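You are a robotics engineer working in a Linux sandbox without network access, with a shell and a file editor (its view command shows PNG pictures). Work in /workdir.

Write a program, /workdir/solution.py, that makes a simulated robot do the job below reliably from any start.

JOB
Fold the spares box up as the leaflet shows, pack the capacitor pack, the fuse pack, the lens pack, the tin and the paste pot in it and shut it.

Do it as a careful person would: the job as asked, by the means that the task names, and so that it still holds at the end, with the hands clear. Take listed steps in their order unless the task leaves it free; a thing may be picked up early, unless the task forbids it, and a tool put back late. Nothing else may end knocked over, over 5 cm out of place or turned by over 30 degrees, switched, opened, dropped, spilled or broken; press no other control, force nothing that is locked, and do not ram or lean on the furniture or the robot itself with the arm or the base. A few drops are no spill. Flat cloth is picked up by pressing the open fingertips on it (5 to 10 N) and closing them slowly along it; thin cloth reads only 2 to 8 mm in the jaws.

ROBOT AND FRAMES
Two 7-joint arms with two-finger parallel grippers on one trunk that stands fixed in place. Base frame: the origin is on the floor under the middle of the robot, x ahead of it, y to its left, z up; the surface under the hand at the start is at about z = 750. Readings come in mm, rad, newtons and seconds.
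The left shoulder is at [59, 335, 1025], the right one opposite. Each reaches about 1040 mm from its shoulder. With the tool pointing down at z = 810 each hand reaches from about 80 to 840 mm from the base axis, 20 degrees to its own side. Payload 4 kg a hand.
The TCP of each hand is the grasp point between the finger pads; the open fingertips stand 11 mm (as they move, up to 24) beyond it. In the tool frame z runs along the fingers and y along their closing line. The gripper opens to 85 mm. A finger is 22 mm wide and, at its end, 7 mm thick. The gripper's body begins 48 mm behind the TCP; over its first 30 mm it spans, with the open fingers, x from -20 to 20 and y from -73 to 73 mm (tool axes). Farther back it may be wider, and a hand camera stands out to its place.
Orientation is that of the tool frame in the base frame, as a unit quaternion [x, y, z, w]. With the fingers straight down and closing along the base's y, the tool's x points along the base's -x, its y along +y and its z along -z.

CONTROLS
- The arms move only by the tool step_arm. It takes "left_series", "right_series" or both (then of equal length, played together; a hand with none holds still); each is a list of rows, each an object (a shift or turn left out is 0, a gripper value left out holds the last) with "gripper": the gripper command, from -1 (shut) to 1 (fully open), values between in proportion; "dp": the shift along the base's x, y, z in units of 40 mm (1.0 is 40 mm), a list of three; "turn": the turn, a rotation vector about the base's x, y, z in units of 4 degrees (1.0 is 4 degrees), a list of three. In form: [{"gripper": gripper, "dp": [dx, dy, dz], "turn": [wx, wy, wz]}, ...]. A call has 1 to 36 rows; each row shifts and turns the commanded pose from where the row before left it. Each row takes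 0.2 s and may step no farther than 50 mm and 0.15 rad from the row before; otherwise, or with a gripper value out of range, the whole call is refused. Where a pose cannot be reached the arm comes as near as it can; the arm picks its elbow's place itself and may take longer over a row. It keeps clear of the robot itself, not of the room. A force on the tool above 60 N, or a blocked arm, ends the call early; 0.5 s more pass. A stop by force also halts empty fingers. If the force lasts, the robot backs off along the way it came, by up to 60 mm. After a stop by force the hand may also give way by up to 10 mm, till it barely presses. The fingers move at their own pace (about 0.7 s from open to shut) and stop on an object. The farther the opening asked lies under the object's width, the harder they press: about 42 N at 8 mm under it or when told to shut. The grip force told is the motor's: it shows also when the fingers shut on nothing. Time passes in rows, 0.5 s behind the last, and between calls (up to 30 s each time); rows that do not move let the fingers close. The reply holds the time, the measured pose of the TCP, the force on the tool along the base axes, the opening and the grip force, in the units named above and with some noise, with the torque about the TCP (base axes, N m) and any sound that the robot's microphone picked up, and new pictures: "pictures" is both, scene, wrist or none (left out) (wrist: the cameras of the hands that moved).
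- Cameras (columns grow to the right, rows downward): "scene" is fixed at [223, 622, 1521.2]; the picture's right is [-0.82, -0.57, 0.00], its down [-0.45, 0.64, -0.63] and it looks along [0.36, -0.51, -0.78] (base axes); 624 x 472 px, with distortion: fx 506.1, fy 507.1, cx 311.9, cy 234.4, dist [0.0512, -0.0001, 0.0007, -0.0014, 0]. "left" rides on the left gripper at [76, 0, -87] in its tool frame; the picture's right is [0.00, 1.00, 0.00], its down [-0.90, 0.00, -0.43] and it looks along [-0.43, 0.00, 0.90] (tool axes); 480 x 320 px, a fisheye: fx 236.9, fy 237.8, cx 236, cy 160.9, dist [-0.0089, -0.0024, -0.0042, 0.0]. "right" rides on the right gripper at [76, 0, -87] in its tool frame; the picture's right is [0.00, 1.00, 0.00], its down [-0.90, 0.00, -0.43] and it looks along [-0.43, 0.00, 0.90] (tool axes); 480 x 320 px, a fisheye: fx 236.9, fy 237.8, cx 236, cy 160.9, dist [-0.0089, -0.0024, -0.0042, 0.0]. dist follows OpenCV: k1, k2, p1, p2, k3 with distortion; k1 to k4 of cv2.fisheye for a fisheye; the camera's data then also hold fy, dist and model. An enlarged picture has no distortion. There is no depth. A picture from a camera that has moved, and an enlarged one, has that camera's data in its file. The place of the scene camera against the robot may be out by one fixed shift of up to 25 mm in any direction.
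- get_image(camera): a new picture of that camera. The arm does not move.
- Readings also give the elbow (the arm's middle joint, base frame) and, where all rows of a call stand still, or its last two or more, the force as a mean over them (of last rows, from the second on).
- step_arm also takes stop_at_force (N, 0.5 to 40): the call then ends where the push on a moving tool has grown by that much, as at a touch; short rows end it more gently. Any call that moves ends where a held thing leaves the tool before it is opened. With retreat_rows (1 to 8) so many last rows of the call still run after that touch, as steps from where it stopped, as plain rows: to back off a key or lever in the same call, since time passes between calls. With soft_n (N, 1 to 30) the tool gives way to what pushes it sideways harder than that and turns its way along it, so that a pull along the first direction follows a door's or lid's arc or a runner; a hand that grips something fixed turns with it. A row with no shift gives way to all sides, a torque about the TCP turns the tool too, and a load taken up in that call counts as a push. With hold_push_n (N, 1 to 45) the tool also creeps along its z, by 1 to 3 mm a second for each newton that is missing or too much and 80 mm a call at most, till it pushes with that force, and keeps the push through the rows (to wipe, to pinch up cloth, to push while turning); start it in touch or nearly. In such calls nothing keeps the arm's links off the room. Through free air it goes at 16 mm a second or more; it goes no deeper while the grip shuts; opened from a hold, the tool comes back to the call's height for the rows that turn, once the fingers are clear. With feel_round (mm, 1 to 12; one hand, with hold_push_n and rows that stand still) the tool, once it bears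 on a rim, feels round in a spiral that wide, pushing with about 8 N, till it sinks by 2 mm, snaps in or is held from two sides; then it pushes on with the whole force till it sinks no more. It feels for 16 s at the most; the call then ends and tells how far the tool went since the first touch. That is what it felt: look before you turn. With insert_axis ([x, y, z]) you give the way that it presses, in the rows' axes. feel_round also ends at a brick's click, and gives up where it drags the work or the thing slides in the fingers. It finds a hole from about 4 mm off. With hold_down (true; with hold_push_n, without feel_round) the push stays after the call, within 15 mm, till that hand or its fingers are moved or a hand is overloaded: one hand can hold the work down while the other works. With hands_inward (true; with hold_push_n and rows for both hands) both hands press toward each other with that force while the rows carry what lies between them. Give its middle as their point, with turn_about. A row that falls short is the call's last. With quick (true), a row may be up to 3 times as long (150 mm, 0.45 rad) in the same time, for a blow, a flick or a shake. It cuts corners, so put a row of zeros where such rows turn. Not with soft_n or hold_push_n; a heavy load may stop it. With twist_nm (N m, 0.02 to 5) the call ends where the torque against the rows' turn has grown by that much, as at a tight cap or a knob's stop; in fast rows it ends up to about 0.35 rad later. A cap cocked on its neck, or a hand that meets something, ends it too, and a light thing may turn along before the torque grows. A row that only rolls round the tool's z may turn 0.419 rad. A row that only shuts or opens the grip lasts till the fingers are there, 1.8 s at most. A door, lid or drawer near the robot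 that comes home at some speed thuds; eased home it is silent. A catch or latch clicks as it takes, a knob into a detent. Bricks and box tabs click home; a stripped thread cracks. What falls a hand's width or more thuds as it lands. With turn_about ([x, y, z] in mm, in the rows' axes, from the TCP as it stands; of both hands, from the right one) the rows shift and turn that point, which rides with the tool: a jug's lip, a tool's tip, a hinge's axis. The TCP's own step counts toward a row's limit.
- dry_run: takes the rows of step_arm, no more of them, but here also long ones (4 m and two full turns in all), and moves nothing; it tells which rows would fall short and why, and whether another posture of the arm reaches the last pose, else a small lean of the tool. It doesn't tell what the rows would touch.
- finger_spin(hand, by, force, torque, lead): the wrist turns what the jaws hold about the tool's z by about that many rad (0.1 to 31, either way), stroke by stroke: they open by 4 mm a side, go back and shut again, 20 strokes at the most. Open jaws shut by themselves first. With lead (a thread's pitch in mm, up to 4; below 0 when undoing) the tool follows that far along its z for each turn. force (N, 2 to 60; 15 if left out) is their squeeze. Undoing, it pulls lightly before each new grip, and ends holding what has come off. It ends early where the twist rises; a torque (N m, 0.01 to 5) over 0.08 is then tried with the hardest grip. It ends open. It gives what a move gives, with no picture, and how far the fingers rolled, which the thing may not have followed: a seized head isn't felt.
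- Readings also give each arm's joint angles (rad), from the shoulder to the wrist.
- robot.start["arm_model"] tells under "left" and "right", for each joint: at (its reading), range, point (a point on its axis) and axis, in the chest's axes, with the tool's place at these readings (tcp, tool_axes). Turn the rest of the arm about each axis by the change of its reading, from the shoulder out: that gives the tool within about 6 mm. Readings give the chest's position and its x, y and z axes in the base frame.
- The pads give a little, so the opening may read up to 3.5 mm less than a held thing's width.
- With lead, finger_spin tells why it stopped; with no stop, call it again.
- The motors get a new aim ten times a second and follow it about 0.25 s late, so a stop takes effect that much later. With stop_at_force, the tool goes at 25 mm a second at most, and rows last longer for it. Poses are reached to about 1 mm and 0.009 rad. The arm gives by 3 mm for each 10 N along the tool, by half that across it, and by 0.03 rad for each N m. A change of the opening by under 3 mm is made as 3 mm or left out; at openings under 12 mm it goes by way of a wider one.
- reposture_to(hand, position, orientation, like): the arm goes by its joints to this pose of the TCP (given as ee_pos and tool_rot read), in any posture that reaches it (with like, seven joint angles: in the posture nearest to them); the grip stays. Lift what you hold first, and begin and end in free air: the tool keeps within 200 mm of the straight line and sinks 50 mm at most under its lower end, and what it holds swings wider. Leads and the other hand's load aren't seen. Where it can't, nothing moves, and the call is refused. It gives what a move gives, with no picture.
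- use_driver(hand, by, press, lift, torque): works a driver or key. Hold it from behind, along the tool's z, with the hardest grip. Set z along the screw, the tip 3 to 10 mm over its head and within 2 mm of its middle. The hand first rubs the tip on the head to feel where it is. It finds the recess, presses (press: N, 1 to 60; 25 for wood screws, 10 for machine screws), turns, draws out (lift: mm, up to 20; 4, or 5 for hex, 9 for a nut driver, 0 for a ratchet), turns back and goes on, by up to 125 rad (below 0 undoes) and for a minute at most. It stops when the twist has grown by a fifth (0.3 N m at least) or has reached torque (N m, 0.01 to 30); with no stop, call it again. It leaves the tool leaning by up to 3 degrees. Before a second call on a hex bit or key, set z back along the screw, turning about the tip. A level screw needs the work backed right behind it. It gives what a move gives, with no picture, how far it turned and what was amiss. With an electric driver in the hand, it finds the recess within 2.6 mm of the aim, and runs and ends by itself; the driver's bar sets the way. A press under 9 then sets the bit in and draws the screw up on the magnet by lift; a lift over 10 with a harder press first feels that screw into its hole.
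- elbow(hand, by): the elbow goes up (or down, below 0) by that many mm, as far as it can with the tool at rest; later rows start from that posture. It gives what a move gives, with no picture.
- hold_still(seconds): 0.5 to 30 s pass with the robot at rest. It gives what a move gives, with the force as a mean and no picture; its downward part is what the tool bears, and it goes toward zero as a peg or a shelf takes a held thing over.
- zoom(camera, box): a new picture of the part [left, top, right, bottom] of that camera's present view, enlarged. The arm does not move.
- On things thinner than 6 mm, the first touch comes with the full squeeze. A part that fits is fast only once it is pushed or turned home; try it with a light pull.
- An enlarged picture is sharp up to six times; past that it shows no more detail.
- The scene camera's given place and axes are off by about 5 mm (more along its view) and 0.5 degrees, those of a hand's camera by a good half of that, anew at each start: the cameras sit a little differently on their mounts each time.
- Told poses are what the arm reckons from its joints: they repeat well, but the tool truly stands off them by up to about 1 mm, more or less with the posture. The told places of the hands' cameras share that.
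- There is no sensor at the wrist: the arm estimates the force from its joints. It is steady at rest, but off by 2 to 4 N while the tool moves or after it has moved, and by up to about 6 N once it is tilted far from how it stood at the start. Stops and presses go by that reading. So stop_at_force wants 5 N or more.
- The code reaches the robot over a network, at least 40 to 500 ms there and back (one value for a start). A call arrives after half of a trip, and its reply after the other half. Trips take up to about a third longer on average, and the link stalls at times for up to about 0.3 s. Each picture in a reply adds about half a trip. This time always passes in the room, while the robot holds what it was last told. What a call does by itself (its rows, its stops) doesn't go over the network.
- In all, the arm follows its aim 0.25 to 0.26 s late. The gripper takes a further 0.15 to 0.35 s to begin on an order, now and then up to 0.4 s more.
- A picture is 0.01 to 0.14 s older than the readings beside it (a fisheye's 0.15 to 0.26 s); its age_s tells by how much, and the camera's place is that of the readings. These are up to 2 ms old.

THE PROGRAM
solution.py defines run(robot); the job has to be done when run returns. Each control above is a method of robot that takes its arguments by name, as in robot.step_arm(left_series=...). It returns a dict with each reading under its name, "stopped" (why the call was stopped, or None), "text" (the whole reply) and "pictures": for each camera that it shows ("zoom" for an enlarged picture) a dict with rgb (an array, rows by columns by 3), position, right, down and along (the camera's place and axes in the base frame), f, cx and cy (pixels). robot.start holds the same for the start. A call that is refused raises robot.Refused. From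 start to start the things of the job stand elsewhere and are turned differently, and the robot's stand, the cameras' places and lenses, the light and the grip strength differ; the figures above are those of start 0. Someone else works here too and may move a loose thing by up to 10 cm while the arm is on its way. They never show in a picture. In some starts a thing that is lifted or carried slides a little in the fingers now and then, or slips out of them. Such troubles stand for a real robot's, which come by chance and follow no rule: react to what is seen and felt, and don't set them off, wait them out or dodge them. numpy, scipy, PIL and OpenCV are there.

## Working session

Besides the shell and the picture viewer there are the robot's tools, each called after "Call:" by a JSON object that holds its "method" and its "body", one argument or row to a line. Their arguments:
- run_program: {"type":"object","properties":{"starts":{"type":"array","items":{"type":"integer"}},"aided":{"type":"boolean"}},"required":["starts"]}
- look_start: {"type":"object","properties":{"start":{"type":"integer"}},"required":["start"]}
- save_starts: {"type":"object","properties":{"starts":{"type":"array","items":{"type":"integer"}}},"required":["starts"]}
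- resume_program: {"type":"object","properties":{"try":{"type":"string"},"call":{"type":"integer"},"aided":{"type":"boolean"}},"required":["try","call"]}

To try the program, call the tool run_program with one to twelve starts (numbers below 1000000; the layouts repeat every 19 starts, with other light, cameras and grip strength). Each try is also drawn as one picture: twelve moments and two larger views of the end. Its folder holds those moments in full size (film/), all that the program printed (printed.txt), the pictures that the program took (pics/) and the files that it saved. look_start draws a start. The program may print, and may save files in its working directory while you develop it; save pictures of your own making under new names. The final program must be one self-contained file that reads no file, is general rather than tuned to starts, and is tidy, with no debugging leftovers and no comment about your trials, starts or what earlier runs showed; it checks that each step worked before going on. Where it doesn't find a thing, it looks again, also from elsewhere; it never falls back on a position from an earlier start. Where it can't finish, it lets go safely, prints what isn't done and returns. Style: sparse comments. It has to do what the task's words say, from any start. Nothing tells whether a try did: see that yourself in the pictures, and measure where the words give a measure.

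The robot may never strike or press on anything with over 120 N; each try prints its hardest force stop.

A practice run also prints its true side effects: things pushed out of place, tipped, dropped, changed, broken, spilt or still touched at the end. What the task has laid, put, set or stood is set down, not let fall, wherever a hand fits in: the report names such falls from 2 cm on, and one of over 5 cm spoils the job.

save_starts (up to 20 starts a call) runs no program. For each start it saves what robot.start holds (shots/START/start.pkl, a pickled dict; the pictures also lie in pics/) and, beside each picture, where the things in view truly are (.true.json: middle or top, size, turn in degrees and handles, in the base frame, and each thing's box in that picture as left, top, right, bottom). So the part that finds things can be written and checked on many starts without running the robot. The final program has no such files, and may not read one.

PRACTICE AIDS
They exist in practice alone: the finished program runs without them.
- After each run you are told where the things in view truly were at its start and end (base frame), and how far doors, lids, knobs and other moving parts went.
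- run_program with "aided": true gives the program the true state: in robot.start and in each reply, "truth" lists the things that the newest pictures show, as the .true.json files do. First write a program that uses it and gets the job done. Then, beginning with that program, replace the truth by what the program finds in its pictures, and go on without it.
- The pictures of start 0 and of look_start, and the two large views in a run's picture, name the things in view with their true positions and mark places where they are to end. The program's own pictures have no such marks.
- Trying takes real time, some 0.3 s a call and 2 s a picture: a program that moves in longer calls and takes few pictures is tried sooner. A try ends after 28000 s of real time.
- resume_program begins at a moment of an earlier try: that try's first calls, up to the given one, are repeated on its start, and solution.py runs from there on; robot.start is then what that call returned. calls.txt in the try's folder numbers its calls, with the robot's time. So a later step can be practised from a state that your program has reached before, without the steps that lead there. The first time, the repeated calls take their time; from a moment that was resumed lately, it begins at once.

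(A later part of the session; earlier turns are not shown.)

```bash
cd /workdir && cat src/fold.py
```

```text
# ---------------------------------------------------------------- working on the box, with poses in its frame

SURVEY = {LEFT: pose((500, 260, TABLE + 280), -10), RIGHT: pose((500, -40, TABLE + 280), 34)}
HOVER = 75


class Bench:
    """The two hands, and what is known of the box and the table."""

    def __init__(self, robot):
        self.arms = Arms(robot)
        self.cameras = {h: Camera(h) for h in HANDS}
        self.frame, self.angles = WORLD, {}
        self.room = self.far = self.holder = self.held_at = None

    def go(self, hand, *way, **options):
        return self.arms.go(hand, *map(self.frame.place, way), **options)

    def travel(self, targets, height=HOVER):
        self.arms.travel({h: self.frame.place(s) for h, s in targets.items()}, height)

    def tip(self, hand):
        return self.frame.local(self.arms.measured(hand)[:3])

    def force(self, hand):
        return self.arms.force(hand) @ self.frame.axes

    def shift(self, hand, step, **options):
        return self.arms.go(hand, moved(self.arms.goal[hand], self.frame.axes @ step), **options)

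    def park(self, *hands):
        self.arms.travel({h: PARKED[h] for h in hands}, 150)

    def comfort(self, hand, s):
        """The margin, in mm, that a pose in the room has to the arm's limits and to the leaflet leaning behind the mat."""
        centres, radii = balls(hand, s)
        return min(ease(hand, s), np.min(self.far + 50 + 0.25 * (centres[:, 2] - TABLE) - centres[:, 0] - radii))

    def look(self, *hands):
        return [View(*self.arms.look(h), self.cameras[h]) for h in hands]

    def survey(self, ahead=0):
        """Pictures all round from high above the table."""
        self.arms.travel({h: moved(self.arms.goal[h], opening=0) for h in HANDS}, 150)
        turns = {h: 1 if self.arms.goal[h][3] > SURVEY[h][3] else -1 for h in HANDS}
        shots = {h: [] for h in HANDS}
        for camera in (120, 0, -120):
            self.arms.travel({h: SURVEY[h] + [ahead, 0, 0, turns[h] * camera, 0, 0, 0] for h in HANDS}, 150)
            for h in HANDS:
                shots[h].append(self.arms.look(h))
        for h, camera in self.cameras.items():
            if camera.gain is None:
                camera.balance([picture for picture, _ in shots[h]])
                camera.find_heel([picture for picture, _ in shots[h]])
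        return [View(*shot, self.cameras[h]) for h in HANDS for shot in shots[h]]

    def find_box(self):
        for ahead in (0, -90, 70):
            views = self.survey(ahead)
            cameras = list(self.cameras.values()) if self.room is None else []
            frame, angles, share = fit(views, search(views, self.angles, range(-180, 180, 4)), self.angles, cameras=cameras)
            if share > 0.65:
                self.frame, self.angles = frame, angles
                if self.room is None:
                    self.room, self.far = free_room(views, frame, angles)
                return
        raise Trouble('the box is not to be seen')

    def locate(self, *hands, doubts=()):
        """Looks at the box; each doubt is a list of ways that some of its creases may stand."""
        views = self.look(*hands)
        angles = self.angles
        for choices in doubts:
            angles = likeliest(views, self.frame, angles, choices)
        frame, angles, share = fit(views, self.frame, angles, drift=3 if self.holder else 8)
        if share < 0.55 and not self.holder:
            near = search(views, angles, self.frame.yaw + np.arange(-40, 41, 4))
            frame, angles, share = fit(views, near, angles)
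            if share < 0.6:
                raise Trouble('the box is not where it was')
        self.frame, self.angles = frame, angles

    def approach(self, targets, height=HOVER):
        """Brings the hands over those poses and makes sure that the box is still under them."""
        before = self.frame
        self.travel({h: at_height(s, max(s[2], height)) for h, s in targets.items()}, height)
        self.locate(*targets)
        if np.abs(self.frame.world(RIM) - before.world(RIM)).max() > 30:
            raise Trouble('the box has been moved')

    def press(self, hand, target, newtons):
        """Presses straight down at the target and stays there."""
        self.go(hand, moved(target, 10 * UP))
        free = self.arms.force(hand)
        self.holder, self.held_at = hand, target
        self.go(hand, moved(target, 3 * UP), moved(target, -2 * UP), moved(target, -0.3 * newtons * UP), speed=6)
        for _ in range(3):
            excess = self.arms.force(hand) - free - newtons * UP
            if np.abs(excess).max() < 4:
                break
            self.arms.go(hand, moved(self.arms.goal[hand], excess * [0.5, 0.5, 0.42]), speed=5)

    def hold(self, hand, target, work, newtons=35):
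        """One hand holds the box down, with the other over its work."""
        if self.holder == hand and self.held_at is target:
            self.approach({OTHER[hand]: work})
        else:
            self.release()
            self.approach({hand: target, OTHER[hand]: work})
            self.press(hand, target, newtons)

    def release(self):
        if self.holder:
            self.shift(self.holder, 30 * UP, speed=15)
            self.holder = None

    def let_go(self):
        """Opens what pinches the card and takes both hands up."""
        self.holder = None
        for hand in HANDS:
            self.arms.resync(hand)
        ways = {}
        for h in HANDS:
            here = self.arms.goal[h]
            if here[6] < 1 < self.arms.opening(h) - 0.8:
                here = moved(here, opening=min(85, self.arms.opening(h) + 16))
            ways[h] = [here, here, here, at_height(here, max(here[2], TABLE + 130))]
        self.arms.move(ways, speed=20)
        self.park(*HANDS)

    def feel_edge(self, hand, point, out, camera):
        """Sets the shut fingers on the table beside an edge of the flat card and brings them against it; returns their pose."""
        def beside(gap, z):
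            return pose(np.array([*point, z]) + heading(out) * (FINGER + gap), camera)

        self.go(hand, beside(6, 12))
        self.go(hand, beside(6, 4), beside(6, -2.5), speed=5)
        floor = max(self.tip(hand)[2], -1.5) - 0.5
        if floor > 1.2:
            raise Trouble('a finger came down on something')
        self.go(hand, beside(4, floor), beside(-6, floor), speed=3.5)
        return beside((self.tip(hand)[:2] - point) @ heading(out)[:2] - FINGER, floor)

    def break_crease(self, hand, flap, depth):
        """Presses on a flat panel's edge and draws it up by friction, after which the edge stays a little raised."""
        start = self.feel_edge(hand, flap.at(flap.length - FINGER, 0)[:2], bearing(flap.out), flap.camera)
        free = flap.finger(start)[0] - flap.length
        way = [flap.at(free + (flap.length - depth) * cos(a) - THICK * sin(a), start[2] + (flap.length - depth / 2) * sin(a))
               for a in np.linspace(0, 38, 11)]
        self.go(hand, way[0], *way, speed=4)
        z = way[-1][2]
        self.go(hand, flap.at(flap.length + 4, z), flap.at(flap.length + 7, z - 6), flap.at(flap.length + 6, 2), speed=12)

    def ease_off(self, hand, flap, angle):
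        back = [flap.pushing(a, 0) for a in np.linspace(angle, 0.47 * angle, 5)]
        self.go(hand, *back, moved(back[-1], 5 * flap.out + 25 * UP), moved(back[-1], 5 * flap.out + 65 * UP), speed=20)

    def pry(self, hand, point, depth, top):
        """Presses on the side edge of a long flat panel and swings it up by friction; returns the fingers' pose at an angle."""
        start = self.feel_edge(hand, point, 180, 0)
        end = np.sign(point[1])
        radius = abs(point[1]) - BASE_Y - THICK

        def swung(a):
            return moved(start, (depth, end * radius * (cos(a) - 1), radius * sin(a)))

        self.go(hand, swung(0), *map(swung, range(0, 31, 5)), speed=0.05 * radius)
        self.go(hand, *map(swung, np.linspace(38, top, 7)), speed=0.12 * radius)
        return swung


class Flap:
    """A flat panel, worked with the narrow side of the shut fingers; u runs outward from its crease."""

    def __init__(self, crease, out, length, camera):
        self.crease, self.out, self.length, self.camera = np.array([*crease, 0.0]), heading(out), length, camera

    def at(self, u, z):
        return pose(self.crease + self.out * (u + FINGER) + z * UP, self.camera)

    def finger(self, tip):
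        return (tip[:3] - self.crease) @ self.out - FINGER, tip[2]

    def pushing(self, angle, newtons):
        """Where the fingers are sent to hold the panel at that angle."""
        radius = self.length if angle <= 90 else self.length - 12
        u = radius * cos(angle) + THICK / 2 * sin(angle)
        z = THICK / 2 * (1 - cos(angle)) + radius * sin(angle)
        if angle <= 90:
            z = np.clip(z - 9, 0.5, self.length - 12)
        return self.at(u - GIVE * newtons * (1 if angle < 90 else sin(angle)), z + 0.3 * newtons * min(0, cos(angle)))


def ear_pose(side, end, angle, gap=0.0):
    """The shut fingers against the outer face of an ear; side is its sign in x, end its sign in y."""
    along = np.array([-side * sin(angle), end * cos(angle), 0])
    normal = np.array([side * cos(angle), end * sin(angle), 0])
    return pose(np.array([side * 105, end * 68, 9]) + 36 * along + (THICK / 2 + np.abs(normal) @ [FINGER, 7, 0] + gap) * normal)


def across(y, z, opening=0.0):
    return pose((0, y, z), opening=opening)


def jaws(front, back):
    """The open hand with its two fingertips at these places (y, z) in the box's middle plane."""
    gap = np.subtract(back, front)
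    return pose((0, *(front + gap / 2)), 0, (0, -bearing(gap)), np.linalg.norm(gap))


def under_lid(angle):
    """The left hand behind the end of the lid, which stands at that angle together with the back wall."""
    radius, slant = LID_END - BASE_Y - 1, min(22, 90 - angle)
    y = BASE_Y + radius * cos(angle) + THICK / 2 * sin(angle) - 18 * sin(slant)
    z = radius * sin(angle) + THICK / 2 * (1 - cos(angle)) - 18 * cos(slant)
    return on_edge((0, y, z), 90, 90, 22, upper=True)


def on_lid(slope, along, gap=0.0):
    """The left hand on the lid, which stands at that slope over the box."""
    out = THICK / 2 + gap
    point = (0, BASE_Y - along * cos(slope) + out * sin(slope), WALL + THICK / 2 + along * sin(slope) + out * cos(slope))
    return on_edge(point, 90, 90, 28, upper=True)


def from_front(y, z, lean=8):
    return on_edge((0, y, z), 90, -90, lean, upper=True)


def on_flap(slope, angle, push=0.0):
    """The right hand on the flap, folded by that angle from the lid; it pushes toward the lid's hinge."""
    droop = angle - slope
    y = 1 - 133 * cos(slope) - 19 * cos(droop) - THICK / 2 * sin(droop)
    z = 133 * sin(slope) - 19 * sin(droop) + THICK / 2 * cos(droop)
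    scale = 1 - push / np.hypot(y, z)
    return from_front(BASE_Y + scale * y, WALL + THICK / 2 + scale * z)
```

```bash
cd /workdir && cat src/job.py
```

```text
# ---------------------------------------------------------------- the job

FLAT = {'front wall': 0, 'wall top': 0, 'inner wall': 0}
PRIED = {'front wall': 32, 'wall top': 0, 'inner wall': 0}
CURLED = {'front wall': 52, 'wall top': 57, 'inner wall': 32}
LOCKED = {'front wall': 90, 'wall top': 85, 'inner wall': 95}
SHUT = {'back wall': 88, 'lid': 92, 'flap': 86}
HOLD_FROM_BACK = on_edge((-20, 27, THICK), 95, 95, 28)
HOLD_FROM_FRONT = on_edge((0, 35, THICK), 0, -90, 15)
HOLD_WALL_TOP = pose((0, -68, 48), 0, (0, -15))
VIEW = {LEFT: pose((20, 170, 130)), RIGHT: pose((20, -120, 120))}


class Job(Bench):
    def angle(self, name):
        return self.angles.get(name, 0)

    def raised_sides(self):
        return [side for side in (-1, 1) if self.angle(('side', side)) > 70]

    def plan_side(self):
        """The side, hand and poses with the widest margins of reach, of room and between the hands."""
        options = []
        for side, hand, camera, y in itertools.product({-1, 1} - set(self.raised_sides()), HANDS, (0, 180), (-20, 20)):
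            flap = Flap((side * BASE_X, y), 90 - 90 * side, WALL, camera)
            way = [self.frame.place(s) for s in (flap.at(WALL + 6, 0), flap.pushing(151, 15), flap.at(10, 100))]
            own = min(2 * self.room[cells_of(way[0])] + 30, *(self.comfort(hand, s) for s in way))
            for away in range(-180, 180, 20):
                hold = on_edge((-30 * side, -1.25 * y, THICK), away, away, 25)
                held = self.frame.place(hold)
                margins = [own, self.comfort(OTHER[hand], held), *(2 * clearance({hand: s, OTHER[hand]: held}) for s in way)]
                options.append((min(margins) + 0.1 * np.mean(margins), side, hand, flap, hold))
        return max(options, key=lambda option: option[0])[1:]

    def raise_side(self):
        side, hand, flap, hold = self.plan_side()
        self.hold(OTHER[hand], hold, flap.at(WALL + 6, 0))
        self.break_crease(hand, flap, 12)
        # Card springs back by two fifths, so the side is folded well over and kept there for a while.
        over, aim = 151, 154
        self.go(hand, *[flap.pushing(a, 6) for a in np.linspace(12, 130, 13)], flap.pushing(140, 9), flap.pushing(aim, 15), speed=9)
        for _ in range(2):
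            u, z = flap.finger(self.tip(hand))
            short = over - 2.6 - bearing((u, z - THICK / 2))
            if abs(short) > 1:
                aim += np.clip(1.4 * short, -8, 8)
                self.go(hand, flap.pushing(aim, 15))
        self.arms.wait(6)
        self.ease_off(hand, flap, over)
        ears = ('front ear', side), ('back ear', side)
        self.angles.update({('side', side): 94, ears[0]: -40, ears[1]: -40})
        self.locate(hand, doubts=[[{('side', side): a, ears[0]: 0, ears[1]: 0} for a in range(0, 95, 10)], *[sweep(ear, -63, 14) for ear in ears]])
        if side not in self.raised_sides():
            raise Trouble('the side did not stay up')

    def slide_to_site(self):
        """Takes the box by a side and slides it to where both hands can work on it."""
        site = best_site(self.room)
        for _ in range(3):
            if np.abs(self.frame.world(RIM) - site.world(RIM)).max() < 15:
                return
            self.release()
            way = [self.frame, *slide_way(self.room, self.frame, site)]
            options = []
            for side, hand, camera in itertools.product(self.raised_sides(), HANDS, (-90, 90)):
                grip = pose((side * BASE_X, 0, 20), camera)
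                poses = [unwind(hand, frame.place(grip)) for frame in way]
                margins = np.minimum.accumulate([self.comfort(hand, b) if abs(b[3] - a[3]) < 90 else -1 for a, b in zip(poses[:1] + poses, poses)])
                options.append((int(np.sum(margins > 0)), margins[-1], hand, grip))
            count, _, hand, grip = max(options, key=lambda option: option[:2])
            if count < 2:
                raise Trouble('the box cannot be slid')
            self.park(OTHER[hand])
            self.approach({hand: moved(grip, opening=30)})
            self.go(hand, moved(grip, opening=30), speed=15)
            self.go(hand, grip)
            if not 0.8 < self.arms.opening(hand) < 8:
                raise Trouble('the side is not in the jaws')
            self.arms.go(hand, *[frame.place(moved(grip, 1.5 * UP)) for frame in [self.frame, *way[1:count]]], speed=15, spin=4)
            self.frame = way[count - 1]
            self.go(hand, grip, moved(grip, opening=30), *[moved(grip, opening=30)] * 3, moved(grip, 100 * UP, 30), moved(grip, 100 * UP), speed=25)
            self.locate(hand)

    def fold_ear(self, side, end):
        name = ('front ear' if end < 0 else 'back ear', side)
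        hand = RIGHT if end < 0 else LEFT
        start = min(self.angle(name), 60) - 12
        if end < 0:
            self.hold(LEFT, HOLD_FROM_BACK, ear_pose(side, end, start, 6))
        else:
            self.hold(RIGHT, HOLD_WALL_TOP, ear_pose(side, end, start, 6), 25)
        self.go(hand, ear_pose(side, end, start, 6), speed=25)
        self.go(hand, *[ear_pose(side, end, a) for a in np.linspace(start, 155, 16)], speed=13)
        back = [ear_pose(side, end, a) for a in np.linspace(155, 65, 5)]
        self.go(hand, *back, moved(back[-1], 90 * UP), speed=25)
        self.angles.update({name: 83, ('side', side): 86})
        self.locate(hand, doubts=[sweep(name, -56, 112)])
        if self.angle(name) < 65:
            raise Trouble('the ear did not stay in')

    def lift_front(self):
        self.hold(LEFT, HOLD_FROM_BACK, pose((-113, -154, 0)))
        swung = self.pry(RIGHT, (-96.2, -154), 8, 80)
        self.go(RIGHT, moved(swung(80), (-15, 0, 0)), pose((-115, -130, 100)), VIEW[RIGHT], speed=35)
        self.angles.update(PRIED)
        self.locate(RIGHT, doubts=[sweep('front wall', 0, 56)])
        if self.angle('front wall') < 14:
            raise Trouble('the front wall did not come up')

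    def curl_front(self):
        """Squares the sides, stands the front wall against them and breaks its two upper creases over the ears."""
        self.hold(LEFT, HOLD_FROM_BACK, pose((-122, -45, 32)))
        for side in (-1, 1):
            self.travel({RIGHT: pose((side * 122, -45, 32))})
            self.go(RIGHT, pose((side * 110.5, -45, 32)), speed=4)
            self.go(RIGHT, pose((side * 120, -45, 32)))
            self.angles['side', side] = 91

        def behind(a, below=10):
            return across(-BASE_Y - 6 - 93.5 * cos(a) - THICK / 2 * sin(a), THICK / 2 + 93.5 * sin(a) - below)

        start = min(self.angle('front wall') - 8, 30)
        self.travel({RIGHT: moved(behind(start), (0, -12, 0))})
        self.go(RIGHT, *map(behind, np.linspace(start, 56, 6)), behind(64, 12), behind(72, 15), behind(80, 18), across(-80, 76), speed=10)
        curl = (-68, 76), (-58, 73), (-49, 62), (-46, 47), (-48, 36), (-50, 29), (-54, 24), (-54, 19), (-55, 14)
        self.go(RIGHT, *[across(*point) for point in curl], speed=6)
        self.arms.wait(2)
        self.go(RIGHT, across(-44, 30), across(-40, 70), across(-50, 100), speed=15)
        self.go(RIGHT, VIEW[RIGHT])
        self.angles.update(CURLED)
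        self.locate(RIGHT, doubts=[[FLAT, PRIED]])
        if self.angle('wall top') + self.angle('inner wall') < 50:
            raise Trouble('the front wall did not curl over')

    def lock_front(self):
        """One finger stands the front wall up while the other rolls the inner wall down; a pinch takes the tabs to their slots."""
        self.hold(LEFT, HOLD_FROM_BACK, across(-100, 110))
        self.go(RIGHT, jaws((-135, 60), (-82, 116)), jaws((-112, 24), (-60, 82)))
        self.go(RIGHT, jaws((-71, 28), (-22, 82)), speed=10)
        self.go(RIGHT, jaws((-71, 28), (-27, 56)), speed=5, spin=5)
        self.go(RIGHT, jaws((-71, 28), (-32, 35)), jaws((-71, 25), (-42, 25)), speed=3, spin=4)
        self.go(RIGHT, across(-57, 21, 36), across(-57, 7, 36), speed=6)
        self.go(RIGHT, across(-60, 7, 26), across(-64, 7, 16), speed=1.5)
        self.go(RIGHT, *[across(-68, 7)] * 6)
        pinched = self.arms.opening(RIGHT)
        self.go(RIGHT, across(-68, 7, 30))
        self.go(RIGHT, across(-68, 100, 30), VIEW[RIGHT])
        self.angles.update(LOCKED if pinched < 13 else CURLED)
        self.locate(RIGHT, doubts=[[LOCKED, CURLED]])
        if self.angle('front wall') < 80:
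            raise Trouble('the tabs are not in their slots')
        self.hold(RIGHT, HOLD_WALL_TOP, pose((-140, 110, 0)), 25)

    def lift_back(self):
        self.hold(RIGHT, HOLD_FROM_FRONT, pose((-108, 258, 0)))
        swung = self.pry(LEFT, (-91.5, 258), 7, 93)
        self.go(LEFT, *map(swung, np.linspace(85, 42, 6)), speed=25)
        self.go(LEFT, moved(swung(42), (-20, 0, 0)), moved(swung(42), (-20, 0, 60)))
        self.angles.update({'back wall': 42, 'lid': 0, ('back ear', -1): 87, ('back ear', 1): 87})
        self.locate(LEFT, doubts=[sweep('back wall', 0, 56)])
        if self.angle('back wall') < 20:
            raise Trouble('the back wall did not come up')

    @staticmethod
    def inside_lid(angle):
        return on_edge((0, BASE_Y + 80 * cos(angle) - THICK / 2 * sin(angle), 80 * sin(angle) + THICK / 2 * (1 + cos(angle))), -20, -90, 27)

    def pin_lid(self):
        """Presses the lid flat on the table, which tips the box back."""
        self.release()
        rest = self.angle('back wall') + self.angle('lid')
        self.approach({RIGHT: self.inside_lid(rest + 15), LEFT: pose((-170, 215, 150))}, 100)
        self.go(RIGHT, self.inside_lid(rest + 15))
        self.go(RIGHT, *map(self.inside_lid, np.linspace(rest + 10, 7, 7)), speed=10)
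        self.press(RIGHT, self.inside_lid(0), 35)
        self.angles.update({'base': rest - 8, 'back wall': rest - 8})
        self.locate(LEFT, doubts=[[{'base': a, 'back wall': a} for a in range(0, 50, 5)]])

    def unpin_lid(self):
        self.travel({LEFT: pose((0, 330, 170), 90)})
        self.go(RIGHT, *map(self.inside_lid, np.linspace(0, 60, 9)), speed=8)
        self.holder = None
        self.go(RIGHT, pose((20, 20, 150)))
        del self.angles['base']
        self.angles.update({'back wall': 26, 'lid': 7})
        self.locate(*HANDS, doubts=[sweep('back wall', 0, 56)])

    def fold_tuck(self, name):
        """Folds a wing or the flap of the lid."""
        if 'base' not in self.angles:
            self.pin_lid()
        _, crease, out, _ = PANELS[name]
        flap = Flap(crease, out, TUCK - 0.5, out % 180)
        over, seconds, rest = (105, 0, 50) if name == 'flap' else (160, 5, 92)
        self.approach({LEFT: flap.at(TUCK + 6, 0)})
        self.break_crease(LEFT, flap, 11)
        self.go(LEFT, *[flap.pushing(a, 4) for a in np.linspace(12, over, over // 9)], speed=9)
        if seconds:
            self.arms.wait(seconds)
        self.ease_off(LEFT, flap, over)
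        self.angles[name] = rest
        self.locate(LEFT, doubts=[sweep(name, 0, 119)])
        if self.angle(name) < rest - 20:
            raise Trouble('it did not stay folded')

    def shut_lid(self):
        end = carry(placements(WORLD, self.angles)['lid'], np.array([0, LID_END, 0]))
        start = max(bearing((end[1] - BASE_Y, end[2] - TABLE)) - 11, 7)
        guard = from_front(-67.8, 51, 30)
        self.approach({RIGHT: guard, LEFT: moved(under_lid(start), (0, 50, 40))}, 110)
        self.go(RIGHT, moved(guard, (0, -5, 9)))
        self.holder = RIGHT
        self.go(RIGHT, moved(guard, (0, 3, -5.5)), speed=4)
        self.go(LEFT, moved(under_lid(start), (0, 30, 20)), under_lid(start))
        self.go(LEFT, *map(under_lid, np.linspace(start + 5, 89, 10)), speed=20)
        self.go(LEFT, on_lid(85, 110), on_lid(77, 95), on_lid(68, 80), on_lid(60, 65), on_lid(52, 55), speed=12)
        self.go(LEFT, on_lid(45, 48, -1), on_lid(37, 40, -1.5), on_lid(30, 32, -2), on_lid(28, 17, -3), speed=6)
        self.shift(LEFT, -6 * UP, speed=4)
        self.holder = LEFT
        self.go(RIGHT, moved(guard, (0, -6, 8)), from_front(-100, 70, 30), from_front(-100, 115), moved(on_flap(28, 48), 8 * UP))
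        tuck = (28, 48), (26, 48), (26, 50, 2), (26, 60, 3), (26, 75, 3), (25, 90, 3), (25, 104, 3), (20, 104, 3), (17, 104, 3), (14, 104, 3), (10, 100, 3)
        self.go(RIGHT, *[on_flap(*stage) for stage in tuck], speed=4)
        self.shift(RIGHT, (0, -12, 1), speed=6)
        self.go(RIGHT, from_front(-70, 85), from_front(-42, 82), speed=20)
        self.go(RIGHT, from_front(-43, 60), from_front(-44, 44), speed=4, stop_at_force=20)
        self.arms.wait(3)
        self.go(LEFT, on_lid(28, 17, 8), pose((0, 150, 140), 90))
        self.holder = None
        self.go(RIGHT, from_front(-44, 65), pose((0, -60, 140), 90))
        self.angles.update(SHUT)
        self.locate(*HANDS, doubts=[sweep('lid', 49, 91)])
        if self.angle('back wall') + self.angle('lid') < 174:
            raise Trouble('the lid did not stay shut')

    def steps(self):
        yield 'finding the box', self.find_box
        yield 'raising the first side', self.raise_side
        yield 'sliding the box to where both hands reach it', self.slide_to_site
        yield 'raising the second side', self.raise_side
        for side in (1, -1):
            yield 'folding the front ears in', partial(self.fold_ear, side, -1)
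        yield 'raising the front wall', self.lift_front
        yield 'rolling the front wall over', self.curl_front
        yield 'putting the tabs in their slots', self.lock_front
        for side in (-1, 1):
            yield 'folding the back ears in', partial(self.fold_ear, side, 1)
        yield 'raising the back wall', self.lift_back
        for name in (('wing', -1), ('wing', 1), 'flap'):
            yield 'folding the wings and the flap', partial(self.fold_tuck, name)
        yield 'letting the lid up', self.unpin_lid
        yield 'shutting the lid', self.shut_lid

    def persist(self, step):
        for attempts_left in (2, 1, 0):
            try:
                return step()
            except Trouble:
                if not attempts_left:
                    raise
                self.let_go()
                self.angles.pop('base', None)
                self.find_box()


def run(robot):
    job = Job(robot)
    steps = list(job.steps())
    for index, (_, step) in enumerate(steps):
        try:
            job.persist(step)
        except Trouble as trouble:
            print(f'Stopped: {trouble}. Not done:', ', '.join(dict.fromkeys(name for name, _ in steps[index:])))
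            break
    job.let_go()
```

```bash
cd /workdir && cat src/plan.py && cat src/dev.py
```

```text
# ---------------------------------------------------------------- where to work

RIM = np.vstack([points[::2] for name, (points, _) in OUTLINES.items() if name != 'base']) * [1, 1, 0]
MIDDLE = np.array([0.0, 60.0, 0.0])
FINGER_SPOTS = np.array([(-172, 0, 0), (172, 0, 0), (-160, 214, 0), (160, 214, 0), (0, 315, 0), (0, -180, 0), (-125, -154, 0)], float)
WRIST_SPOTS = {LEFT: [(-150, 214), (150, 214), (0, 370), (-140, 100), (140, 100), (-165, 0)],
               RIGHT: [(-140, -100), (140, -100), (0, -190), (60, 30), (-60, 30)]}


def site_merit(room, origins, yaw):
    """The margin, in mm, of reach and of free table that the folding has at each origin."""
    def place(spots):
        return origins[..., None, :2] + np.asarray(spots)[:, :2] @ turn_z(yaw).as_matrix()[:2, :2].T

    free = room[cells_of(place(np.vstack([RIM, FINGER_SPOTS])))].min(axis=-1)
    reach = np.inf
    for hand in HANDS:
        spots = place(WRIST_SPOTS[hand])
        span = np.linalg.norm(spots - SHOULDER[hand][:2], axis=-1)
        reach = np.minimum(reach, np.min([680 - span, span - 255, np.linalg.norm(spots, axis=-1) - 280], axis=(0, -1)))
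    far_side = np.max([680 - np.linalg.norm(place([(165, 0)])[..., 0, :] - SHOULDER[h][:2], axis=-1) for h in HANDS], axis=0)
    return np.minimum(np.minimum(reach, far_side), 2 * free + 15)


def best_site(room):
    origins = np.stack(np.meshgrid(np.arange(380, 640, 5.0), np.arange(-40, 340, 5.0)), axis=-1).reshape(-1, 2)
    merits = {yaw: site_merit(room, origins, yaw) for yaw in range(-40, 1, 5)}
    yaw = max(merits, key=lambda yaw: merits[yaw].max())
    return Frame(*origins[merits[yaw].argmax()], yaw)


def slide_way(room, start, end):
    """Frames that take the blank from start to end, turning it where it has most room."""
    def about(middle, yaw):
        return Frame(*(middle - turn_z(yaw).apply(MIDDLE))[:2], yaw)

    a, b, turn = start.world(MIDDLE), end.world(MIDDLE), wrap(end.yaw - start.yaw)
    best = (np.inf, None)
    for dx in range(-80, 81, 20):
        for dy in range(-80, 81, 20):
            via = (a + b) / 2 + [dx, dy, 0]
            stations = [(a, 0), (via, 0.15 * turn), (via, 0.85 * turn), (b, turn)]
            way = [about(p + t * (q - p), start.yaw + u + t * (v - u))
                   for (p, u), (q, v) in zip(stations, stations[1:]) for t in (0.25, 0.5, 0.75, 1)]
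            squeeze = sum(np.sum(np.maximum(0, 20 - room[cells_of(f.world(RIM))]) ** 2) for f in way) / 100
            cost = squeeze + 0.2 * (np.linalg.norm(via - a) + np.linalg.norm(b - via))
            if cost < best[0]:
                best = (cost, way)
    return best[1]


# ======== DEV ========
import pickle, time as _time, traceback
np.set_printoptions(precision=1,suppress=True,linewidth=250)
TRUTH={}; FRESH=set(); DUMP=[]; STATE={}
LOG=open('log.txt','w'); OUT=open('out.txt','w')
def say(*a):
    t=' '.join(str(x) for x in a); OUT.write(t+'\n'); OUT.flush(); LOG.write('## '+t+'\n'); LOG.flush()
def _name(n):
    n=n.replace('spares box ','').replace('lid wing','wing').replace('lid flap','flap'); w=n.split(' ',1)
    return (w[1],-1 if w[0]=='left' else 1) if w[0] in('left','right') else n
def _sh(n): return ''.join(x[0] for x in n.split()) if isinstance(n,str) else ''.join(x[0] for x in n[0].split())+'-+'[n[1]>0]
def _note(r):
    if r.get('pictures'):
        for t in r.get('truth') or []: TRUTH[_name(t['name'])]=t; FRESH.add(_name(t['name']))
_take=Arms.take
def _take2(self,r):
    _take(self,r); _note(r); STATE['calls']=STATE.get('calls',0)+1
    extra=[l for l in r['text'].split('\n') if not re.match(r'(time|left_|right_|chest|stops so|(left|right) joints allow)',l) and 'changed by as much' not in l and 'picture' not in l.lower() and l not in('taken','')]
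    if extra: say('  note c%d t%.0f:'%(STATE['calls'],self.reading['time']),extra)
    J=STATE.get('job'); F=J.frame if J else WORLD
    LOG.write('c%d t%.1f '%(STATE['calls'],self.reading['time'])+' | '.join('%s w%.1f F%s j%s'%(F.local(self.measured(h)[:3]),self.opening(h),self.force(h)@F.axes,np.round(np.degrees(self.reading[h+'_joint angles'])).astype(int)) for h in HANDS)+'\n'); LOG.flush()
    return r
Arms.take=_take2
def true_frame():
    a,b=[],[]
    for n in FRESH:
        if n=='spares box': a.append((0,0)); b.append(TRUTH[n]['centre'][:2])
        elif n in PANELS and PANELS[n][0]=='base': a.append(PANELS[n][1]); b.append(TRUTH[n]['pivot'][:2])
    if 'spares box' not in FRESH: return None
    t=TRUTH['spares box']; a,b=np.array(a,float),np.array(b,float); A,B=a-a.mean(0),b-b.mean(0); yaw=t['yaw']
    if t['tilt']>3:
        c=np.array(t['centre'][:2])-turn_z(yaw).apply([0,71.5*(1-cos(t['tilt']))+0,0])[:2]
        return Frame(*c,yaw)
    if len(a)>2: yaw+=np.clip(wrap(np.degrees(np.arctan2((A[:,0]*B[:,1]-A[:,1]*B[:,0]).sum(),(A*B).sum()))-yaw),-.5,.5)
    return Frame(*(b.mean(0)-turn_z(yaw).apply([*a.mean(0),0])[:2]),yaw)
def true_angles():
    d={n:TRUTH[n]['now'] for n in TRUTH if 'now' in TRUTH[n]}
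    if 'spares box' in TRUTH and TRUTH['spares box']['tilt']>3: d['base']=TRUTH['spares box']['tilt']
    return d
_fit=fit
def fit(*a,**k):
    r=_fit(*a,**k); STATE.setdefault('shares',[]).append(r[2]); return r
_alook=Arms.look
def _alook2(self,hand):
    p,poses=_alook(self,hand)
    STATE.setdefault('shots',[]).append((hand,STATE['calls'],{k:v for k,v in p.items() if k!='rgb'},poses)); return p,poses
Arms.look=_alook2
def _wrap_look(name):
    old=getattr(Bench,name)
    def new(self,*a,**k):
        FRESH.clear(); STATE['shares']=[]; STATE['shots']=[]; prior=(self.frame,dict(self.angles)); t0=_time.process_time()
        try: return old(self,*a,**k)
        finally:
            T=true_frame(); ta=true_angles()
            err='err %s %.1f'%(T.local(self.frame.origin)[:2],wrap(self.frame.yaw-T.yaw)) if T else ''
            mv='mv %s %.1f'%(prior[0].local(self.frame.origin)[:2],wrap(self.frame.yaw-prior[0].yaw))
            an=' '.join('%s %.0f%s'%(_sh(n),self.angles.get(n,0),'/%.0f'%ta[n] if n in ta and (n in FRESH or n=='base') else '') for n in PANELS if abs(self.angles.get(n,0)-STATE.get('shown',{}).get(n,0))>4 or (n in FRESH and n in ta and abs(ta[n]-self.angles.get(n,0))>5))
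            STATE['shown']=dict(self.angles)
            say('   #%d c%d %s q%s %s %s %s (%.1fs)'%(len(DUMP),STATE.get('calls',0),''.join(s[0][0] for s in STATE['shots'])[:3],','.join('%.2f'%q for q in STATE['shares']),mv,err,an,_time.process_time()-t0))
            fr=lambda F:F and (*F.origin[:2],F.yaw)
            DUMP.append(dict(step=STATE.get('step'),shots=STATE['shots'],prior=(fr(prior[0]),prior[1]),post=(fr(self.frame),dict(self.angles)),true=(fr(T),ta),holder=self.holder,doubts=k.get('doubts'),
                truth={n:TRUTH[n] for n in FRESH},cams={h:dict(vars(c)) for h,c in self.cameras.items()}))
            pickle.dump(DUMP,open('looks.pkl','wb'))
    setattr(Bench,name,new)
for _n in ('locate','find_box'): _wrap_look(_n)
_move=Arms.move
def _move2(self,ways,*a,**k):
    n=max(len(w) for w in ways.values()); prev=dict(self.goal); worst=(1e9,); reach=(1e9,)
    for i in range(n):
        nxt={h:(unwind(h,ways[h][min(i,len(ways[h])-1)]) if h in ways else prev[h]) for h in HANDS}
        far=max(np.abs(nxt[h]-prev[h])[:6].max() for h in HANDS)
        for t in np.linspace(0,1,int(far/25)+2)[1:] if far>8 or i==n-1 else ():
            ps={h:prev[h]+t*(nxt[h]-prev[h]) for h in HANDS}
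            worst=min(worst,(clearance(ps),i)); reach=min(reach,*[(ease(h,ps[h]),h,i) for h in ways])
        if far>8: prev=nxt
    if worst[0]<STATE.get('cl',3): say('  CLEAR %.0f at %d of %d'%(*worst,n),traceback.extract_stack()[-4].name,traceback.extract_stack()[-4].lineno)
    if reach[0]<STATE.get('cl',3): say('  EASE %.0f %s at %d of %d'%(*reach,n),traceback.extract_stack()[-4].name,traceback.extract_stack()[-4].lineno)
    return _move(self,ways,*a,**k)
Arms.move=_move2
_persist=Job.persist
def _persist2(self,step):
    STATE['job']=self
    nm=step.func.__name__+str([a for a in step.args if not isinstance(a,Job)]) if isinstance(step,partial) else step.__name__; STATE['step']=nm
    def logged():
        say('%s c%d t%.0f at %s %.0f'%(nm,STATE.get('calls',0),self.arms.reading['time'],self.frame.origin[:2].round(),self.frame.yaw))
        pickle.dump({k:v for k,v in vars(self).items() if k in('room','far')},open('room.pkl','wb'))
        try: step()
        except Trouble as e:
            say('  TROUBLE c%d:'%STATE.get('calls',0),str(e)[:150]); raise
    return _persist(self,logged)
Job.persist=_persist2
```

```bash
cd /workdir && grep -h "note" runs/041_*/out.txt | cut -c1-330 | sort | uniq | head -24; ls runs/041_start12; tail -5 runs/041_start12/calls.txt | cut -c1-200; grep -c . runs/041_start12/calls.txt; tail -2 runs/041_start12/log.txt | cut -c1-100; cat tmp/mock.py; cat tmp/lv.py; cat exp/h1.py
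```

```text
  note c109 t214: ['right hand out of reach, approached as far as the arm can: row 8 (row 8: the arm would meet the other arm; short by 9.0 mm and 0.0 rad)']
  note c110 t216: ['right hand out of reach, approached as far as the arm can: row 2 (row 2: the arm would meet the other arm; short by 15.0 mm and 0.0 rad)']
  note c120 t228: ['stopped in row 5 (left hand): the force on the tool passed its limit at 60 N (the readings are from after the stop); the commanded pose is now the measured one']
  note c120 t237: ['stopped in row 5 (left hand): the force on the tool passed its limit at 61 N (the readings are from after the stop); the commanded pose is now the measured one']
  note c120 t248: ['stopped in row 5 (left hand): the force on the tool passed its limit at 64 N (the readings are from after the stop); the commanded pose is now the measured one']
  note c149 t273: ['stopped in row 5 (left hand): the force on the tool passed its limit at 66 N (the readings are from after the stop); the commanded pose is now the measured one']
  note c203 t408: ['stopped in row 5 (left hand): the force on the tool passed its limit at 65 N (the readings are from after the stop); the commanded pose is now the measured one']
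  note c217 t405: ['stopped in row 3 (left hand): the force on the tool passed its limit at 66 N (the readings are from after the stop); the commanded pose is now the measured one']
  note c219 t412: ['the right upper arm leant on something, up to 35 N', 'stopped in row 18 (right hand): the arm was blocked (upper arm on something outside); the commanded pose is now the measured one']
  note c220 t414: ['the right upper arm leant on something, up to 12 N']
  note c221 t416: ['the right upper arm leant on something, up to 77 N', 'hardest press of base, trunk or arm so far: 77 N', 'stopped in row 5 (right hand): the arm was blocked (upper arm on something outside); the commanded pose is now the measured one']
  note c223 t427: ['stopped in row 3 (right hand): the held thing left the tool; the commanded pose is now the measured one']
  note c254 t486: ['stopped in row 3 (right hand): the held thing left the tool; the commanded pose is now the measured one']
  note c286 t545: ['stopped in row 3 (right hand): the held thing left the tool; the commanded pose is now the measured one']
  note c74 t144: ['right hand out of reach, approached as far as the arm can: row 8 (row 8: the arm would meet the other arm; short by 11.0 mm and 0.0 rad)']
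  note c75 t144: ['right hand out of reach, approached as far as the arm can: row 1 (row 1: the arm would meet the other arm; short by 16.0 mm and 0.0 rad)']
  note c76 t145: ['right hand out of reach, approached as far as the arm can: row 1 (row 1: the arm would meet the other arm; short by 16.0 mm and 0.0 rad)']
  note c77 t146: ['right hand out of reach, approached as far as the arm can: row 1 (row 1: the arm would meet the other arm; short by 16.0 mm and 0.0 rad)']
calls.txt
film
film.png
items.pkl
log.txt
looks.pkl
out.txt
pics
printed.txt
room.pkl
solution.py
201 405.1 s get_image
202 406.4 s step_arm
203 408.0 s step_arm
204 410.7 s step_arm
205 415.1 s step_arm
205
c204 t410.7 [-22.   13.2 128.7] w0.0 F[-0.9 -1.9 -1.5] j[ 13  37  11  90 -29  76 -36] | [-112.1 -110
c205 t415.1 [-314.2  174.   248.5] w0.0 F[-0.3  0.4 -0.3] j[-12   8  17 102  -2  70  29] | [ 321.6 -
import sys,os,json,glob,pickle
os.makedirs('/workdir/tmp/m',exist_ok=True); os.chdir('/workdir/tmp/m'); sys.path.insert(0,'/workdir')
import solution as S, numpy as np, cv2
from scipy.spatial.transform import Rotation as R
class Mock:
    def __init__(s,start):
        s.start=start; s.r={k:v for k,v in start.items() if k!='pictures'}; s.r['text']=''; s.r['stopped']=None
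    def step_arm(s,**k):
        s.r=dict(s.r)
        for h in S.HANDS:
            rows=k.get(h+'_series',[])
            for row in rows:
                assert np.linalg.norm(row['dp'])*40<=50 and np.linalg.norm(row['turn'])*4<=8.59,row
                s.r[h+'_ee_pos']=np.array(s.r[h+'_ee_pos'])+40*np.array(row['dp'])
                s.r[h+'_tool_rot']=(R.from_rotvec(np.radians(4*np.array(row['turn'])))*R.from_quat(s.r[h+'_tool_rot'])).as_quat()
                s.r[h+'_grip_width']=max(1.0,(row['gripper']+1)*42.5)
            if rows: n=len(rows)
        s.r['time']+=0.2*n+0.8; return s.r
    def hold_still(s,seconds): s.r['time']+=seconds; return s.r
def setup(n):
    T={}
    for f in glob.glob(f'/workdir/shots/{n}/pics/*.true.json'):
        for t in json.load(open(f))['things']: T[t['name']]=t
    rooms=sorted(f for f in glob.glob('/workdir/runs/*/room.pkl') if int(f.split('start')[1].split('/')[0])%19==n)
    def find(self):
        b=T['spares box']; self.frame=S.Frame(*b['centre'][:2],b['yaw'])
        self.arms.look=lambda h:({},{}); S.Camera.balance=S.Camera.find_heel=lambda *a:None; S.View=lambda *a:None; self.survey()
        d=pickle.load(open(rooms[-1],'rb')) if rooms else {}
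        if d.get('room') is not None: self.room,self.far=d['room'],d['far']; return
        X,Y=np.meshgrid(S.MAP_X,S.MAP_Y,indexing='ij'); self.far=700
        self.room=np.minimum(np.minimum(X-260,730-X),np.min([np.hypot(X-T[k]['centre'][0],Y-T[k]['centre'][1])-45 for k in ('tin','capacitor pack','fuse pack','lens pack','paste pot')],axis=0))
    S.Job.find_box=find; find.__name__='find_box'
    S.Job.locate=lambda self,*a,**k:None
    def press(self,hand,target,n): self.go(hand,S.moved(target,10*S.UP),target); self.holder=hand
    S.Job.press=press
    return Mock(pickle.load(open(f'/workdir/shots/{n}/start.pkl','rb')))
if __name__=='__main__':
  for n in map(int,sys.argv[1:]):
    lines=[]; S.say=lambda *a:lines.append(' '.join(map(str,a))); S.STATE['cl']=int(os.environ.get('CL',3))
    m=setup(n); S.run(m); step=''
    print('==',n,'t%.0f'%m.r['time'],[l.split(' at ')[1] for l in lines if l.startswith('fold_ear')][:1])
    for l in lines:
        if not l.startswith(' '): step=l.split(' c')[0]
        elif 'find_box' not in step or 'EASE' not in l: print('  ',step,l)
import os,sys,pickle,glob; os.makedirs('/workdir/tmp/m',exist_ok=True); os.chdir('/workdir')
for _f in ('core','see','plan','things'): exec(open(f'src/{_f}.py').read())
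np.set_printoptions(precision=1,suppress=True,linewidth=200)
def rundir(run,start): return glob.glob('runs/%03d_start%d'%(run,start))[0]
def views_of(d,L):
    C={}
    for h,v in L['cams'].items(): C[h]=Camera(h); vars(C[h]).update(v)
    return [View({**p,'rgb':cv2.imread(pic(d,h,p))[...,::-1]},poses,C[h]) for h,c,p,poses in L['shots']]
import json,functools
@functools.cache
def _index(d,h): return [(f[:-4]+'png',json.load(open(f))) for f in sorted(glob.glob(f'{d}/pics/*_{h}.json'))]
def pic(d,h,p): return min(_index(d,h),key=lambda e:np.abs(np.subtract(e[1]['position'],p['position'])).sum()+abs(e[1].get('age_s',0)-p.get('age_s',0))*10)[0]
def load(run,start,name='looks'):
    d=rundir(run,start); return d,pickle.load(open(f'{d}/{name}.pkl','rb'))
def overlay(v,frame,angles,reach=3,z=1.6):
    im=np.clip(v.rgb[...,::-1]*(0.6+0.4*v.clear[...,None]),0,255).astype(np.uint8); im=cv2.resize(im,None,fx=z,fy=z,interpolation=cv2.INTER_CUBIC)
    pl=placements(frame,angles); P=lambda q:(((q+.5)*z-.5)*16).astype(np.int32)
    for n,(p,_) in OUTLINES.items(): cv2.polylines(im,[P(v.project(carry(pl[n],p)))],True,(255,0,0),1,cv2.LINE_AA,4)
    for n,e in v.edges(pl,reach)[0].items():
        for q in e[2]: cv2.circle(im,tuple(int(a) for a in P(q)),24,(0,255,0),-1,cv2.LINE_AA,4)
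    return im
def grid(ims,cols=2):
    while len(ims)%cols: ims.append(ims[0]*0)
    cv2.imwrite('tmp/a.png',np.vstack([np.hstack(ims[i:i+cols]) for i in range(0,len(ims),cols)]))
if __name__=='__main__':
    ims=[]
    for a in sys.argv[1:]:
        run,start,i,*k=a.split(':'); d,D=load(int(run),int(start)); L=D[int(i)]
        for v in views_of(d,L)[:2]:
            if k and k[0]=='c': ims.append(cv2.resize(np.uint8(np.dstack([v.card*255]*3)),None,fx=1.6,fy=1.6))
            elif k and k[0]=='r': ims.append(cv2.resize(np.uint8(v.rgb[...,::-1].clip(0,255)),None,fx=1.6,fy=1.6,interpolation=cv2.INTER_CUBIC))
            else: f,an=L['true' if k and k[0]=='t' else 'post']; ims.append(overlay(v,Frame(*f),an))
    grid(ims)
def tray_pics(self):
    self.park(LEFT)
    c=np.mean([TRUTH[n]['centre'] for n in('tin','lens pack') if n in TRUTH],axis=0)
    def snap(*ps):
        for p in ps:
            self.arms.travel({RIGHT:p},100); FRESH.clear(); STATE['shots']=[]; self.look(RIGHT)
            ITEMS.append(dict(shots=STATE['shots'],truth={n:TRUTH[n] for n in FRESH},cams={h:dict(vars(c)) for h,c in self.cameras.items()}))
    ITEMS=[]
    snap(pose((520,-200,TABLE+220),15))
    for n in ('tin','paste pot','fuse pack'):
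        t=TRUTH[n]; snap(pose((*t['centre'][:2],TABLE+60),15+wrap(2*(t['yaw']-15))/2,opening=56))
    pickle.dump(ITEMS,open('items.pkl','wb'))
    self.arms.travel({RIGHT:moved(self.arms.goal[RIGHT],opening=0)},100)
_steps=Job.steps
def steps(self):
    for i,s in enumerate(_steps(self)):
        yield s
        if i==0: yield 'tray',partial(tray_pics,self)
Job.steps=steps
```

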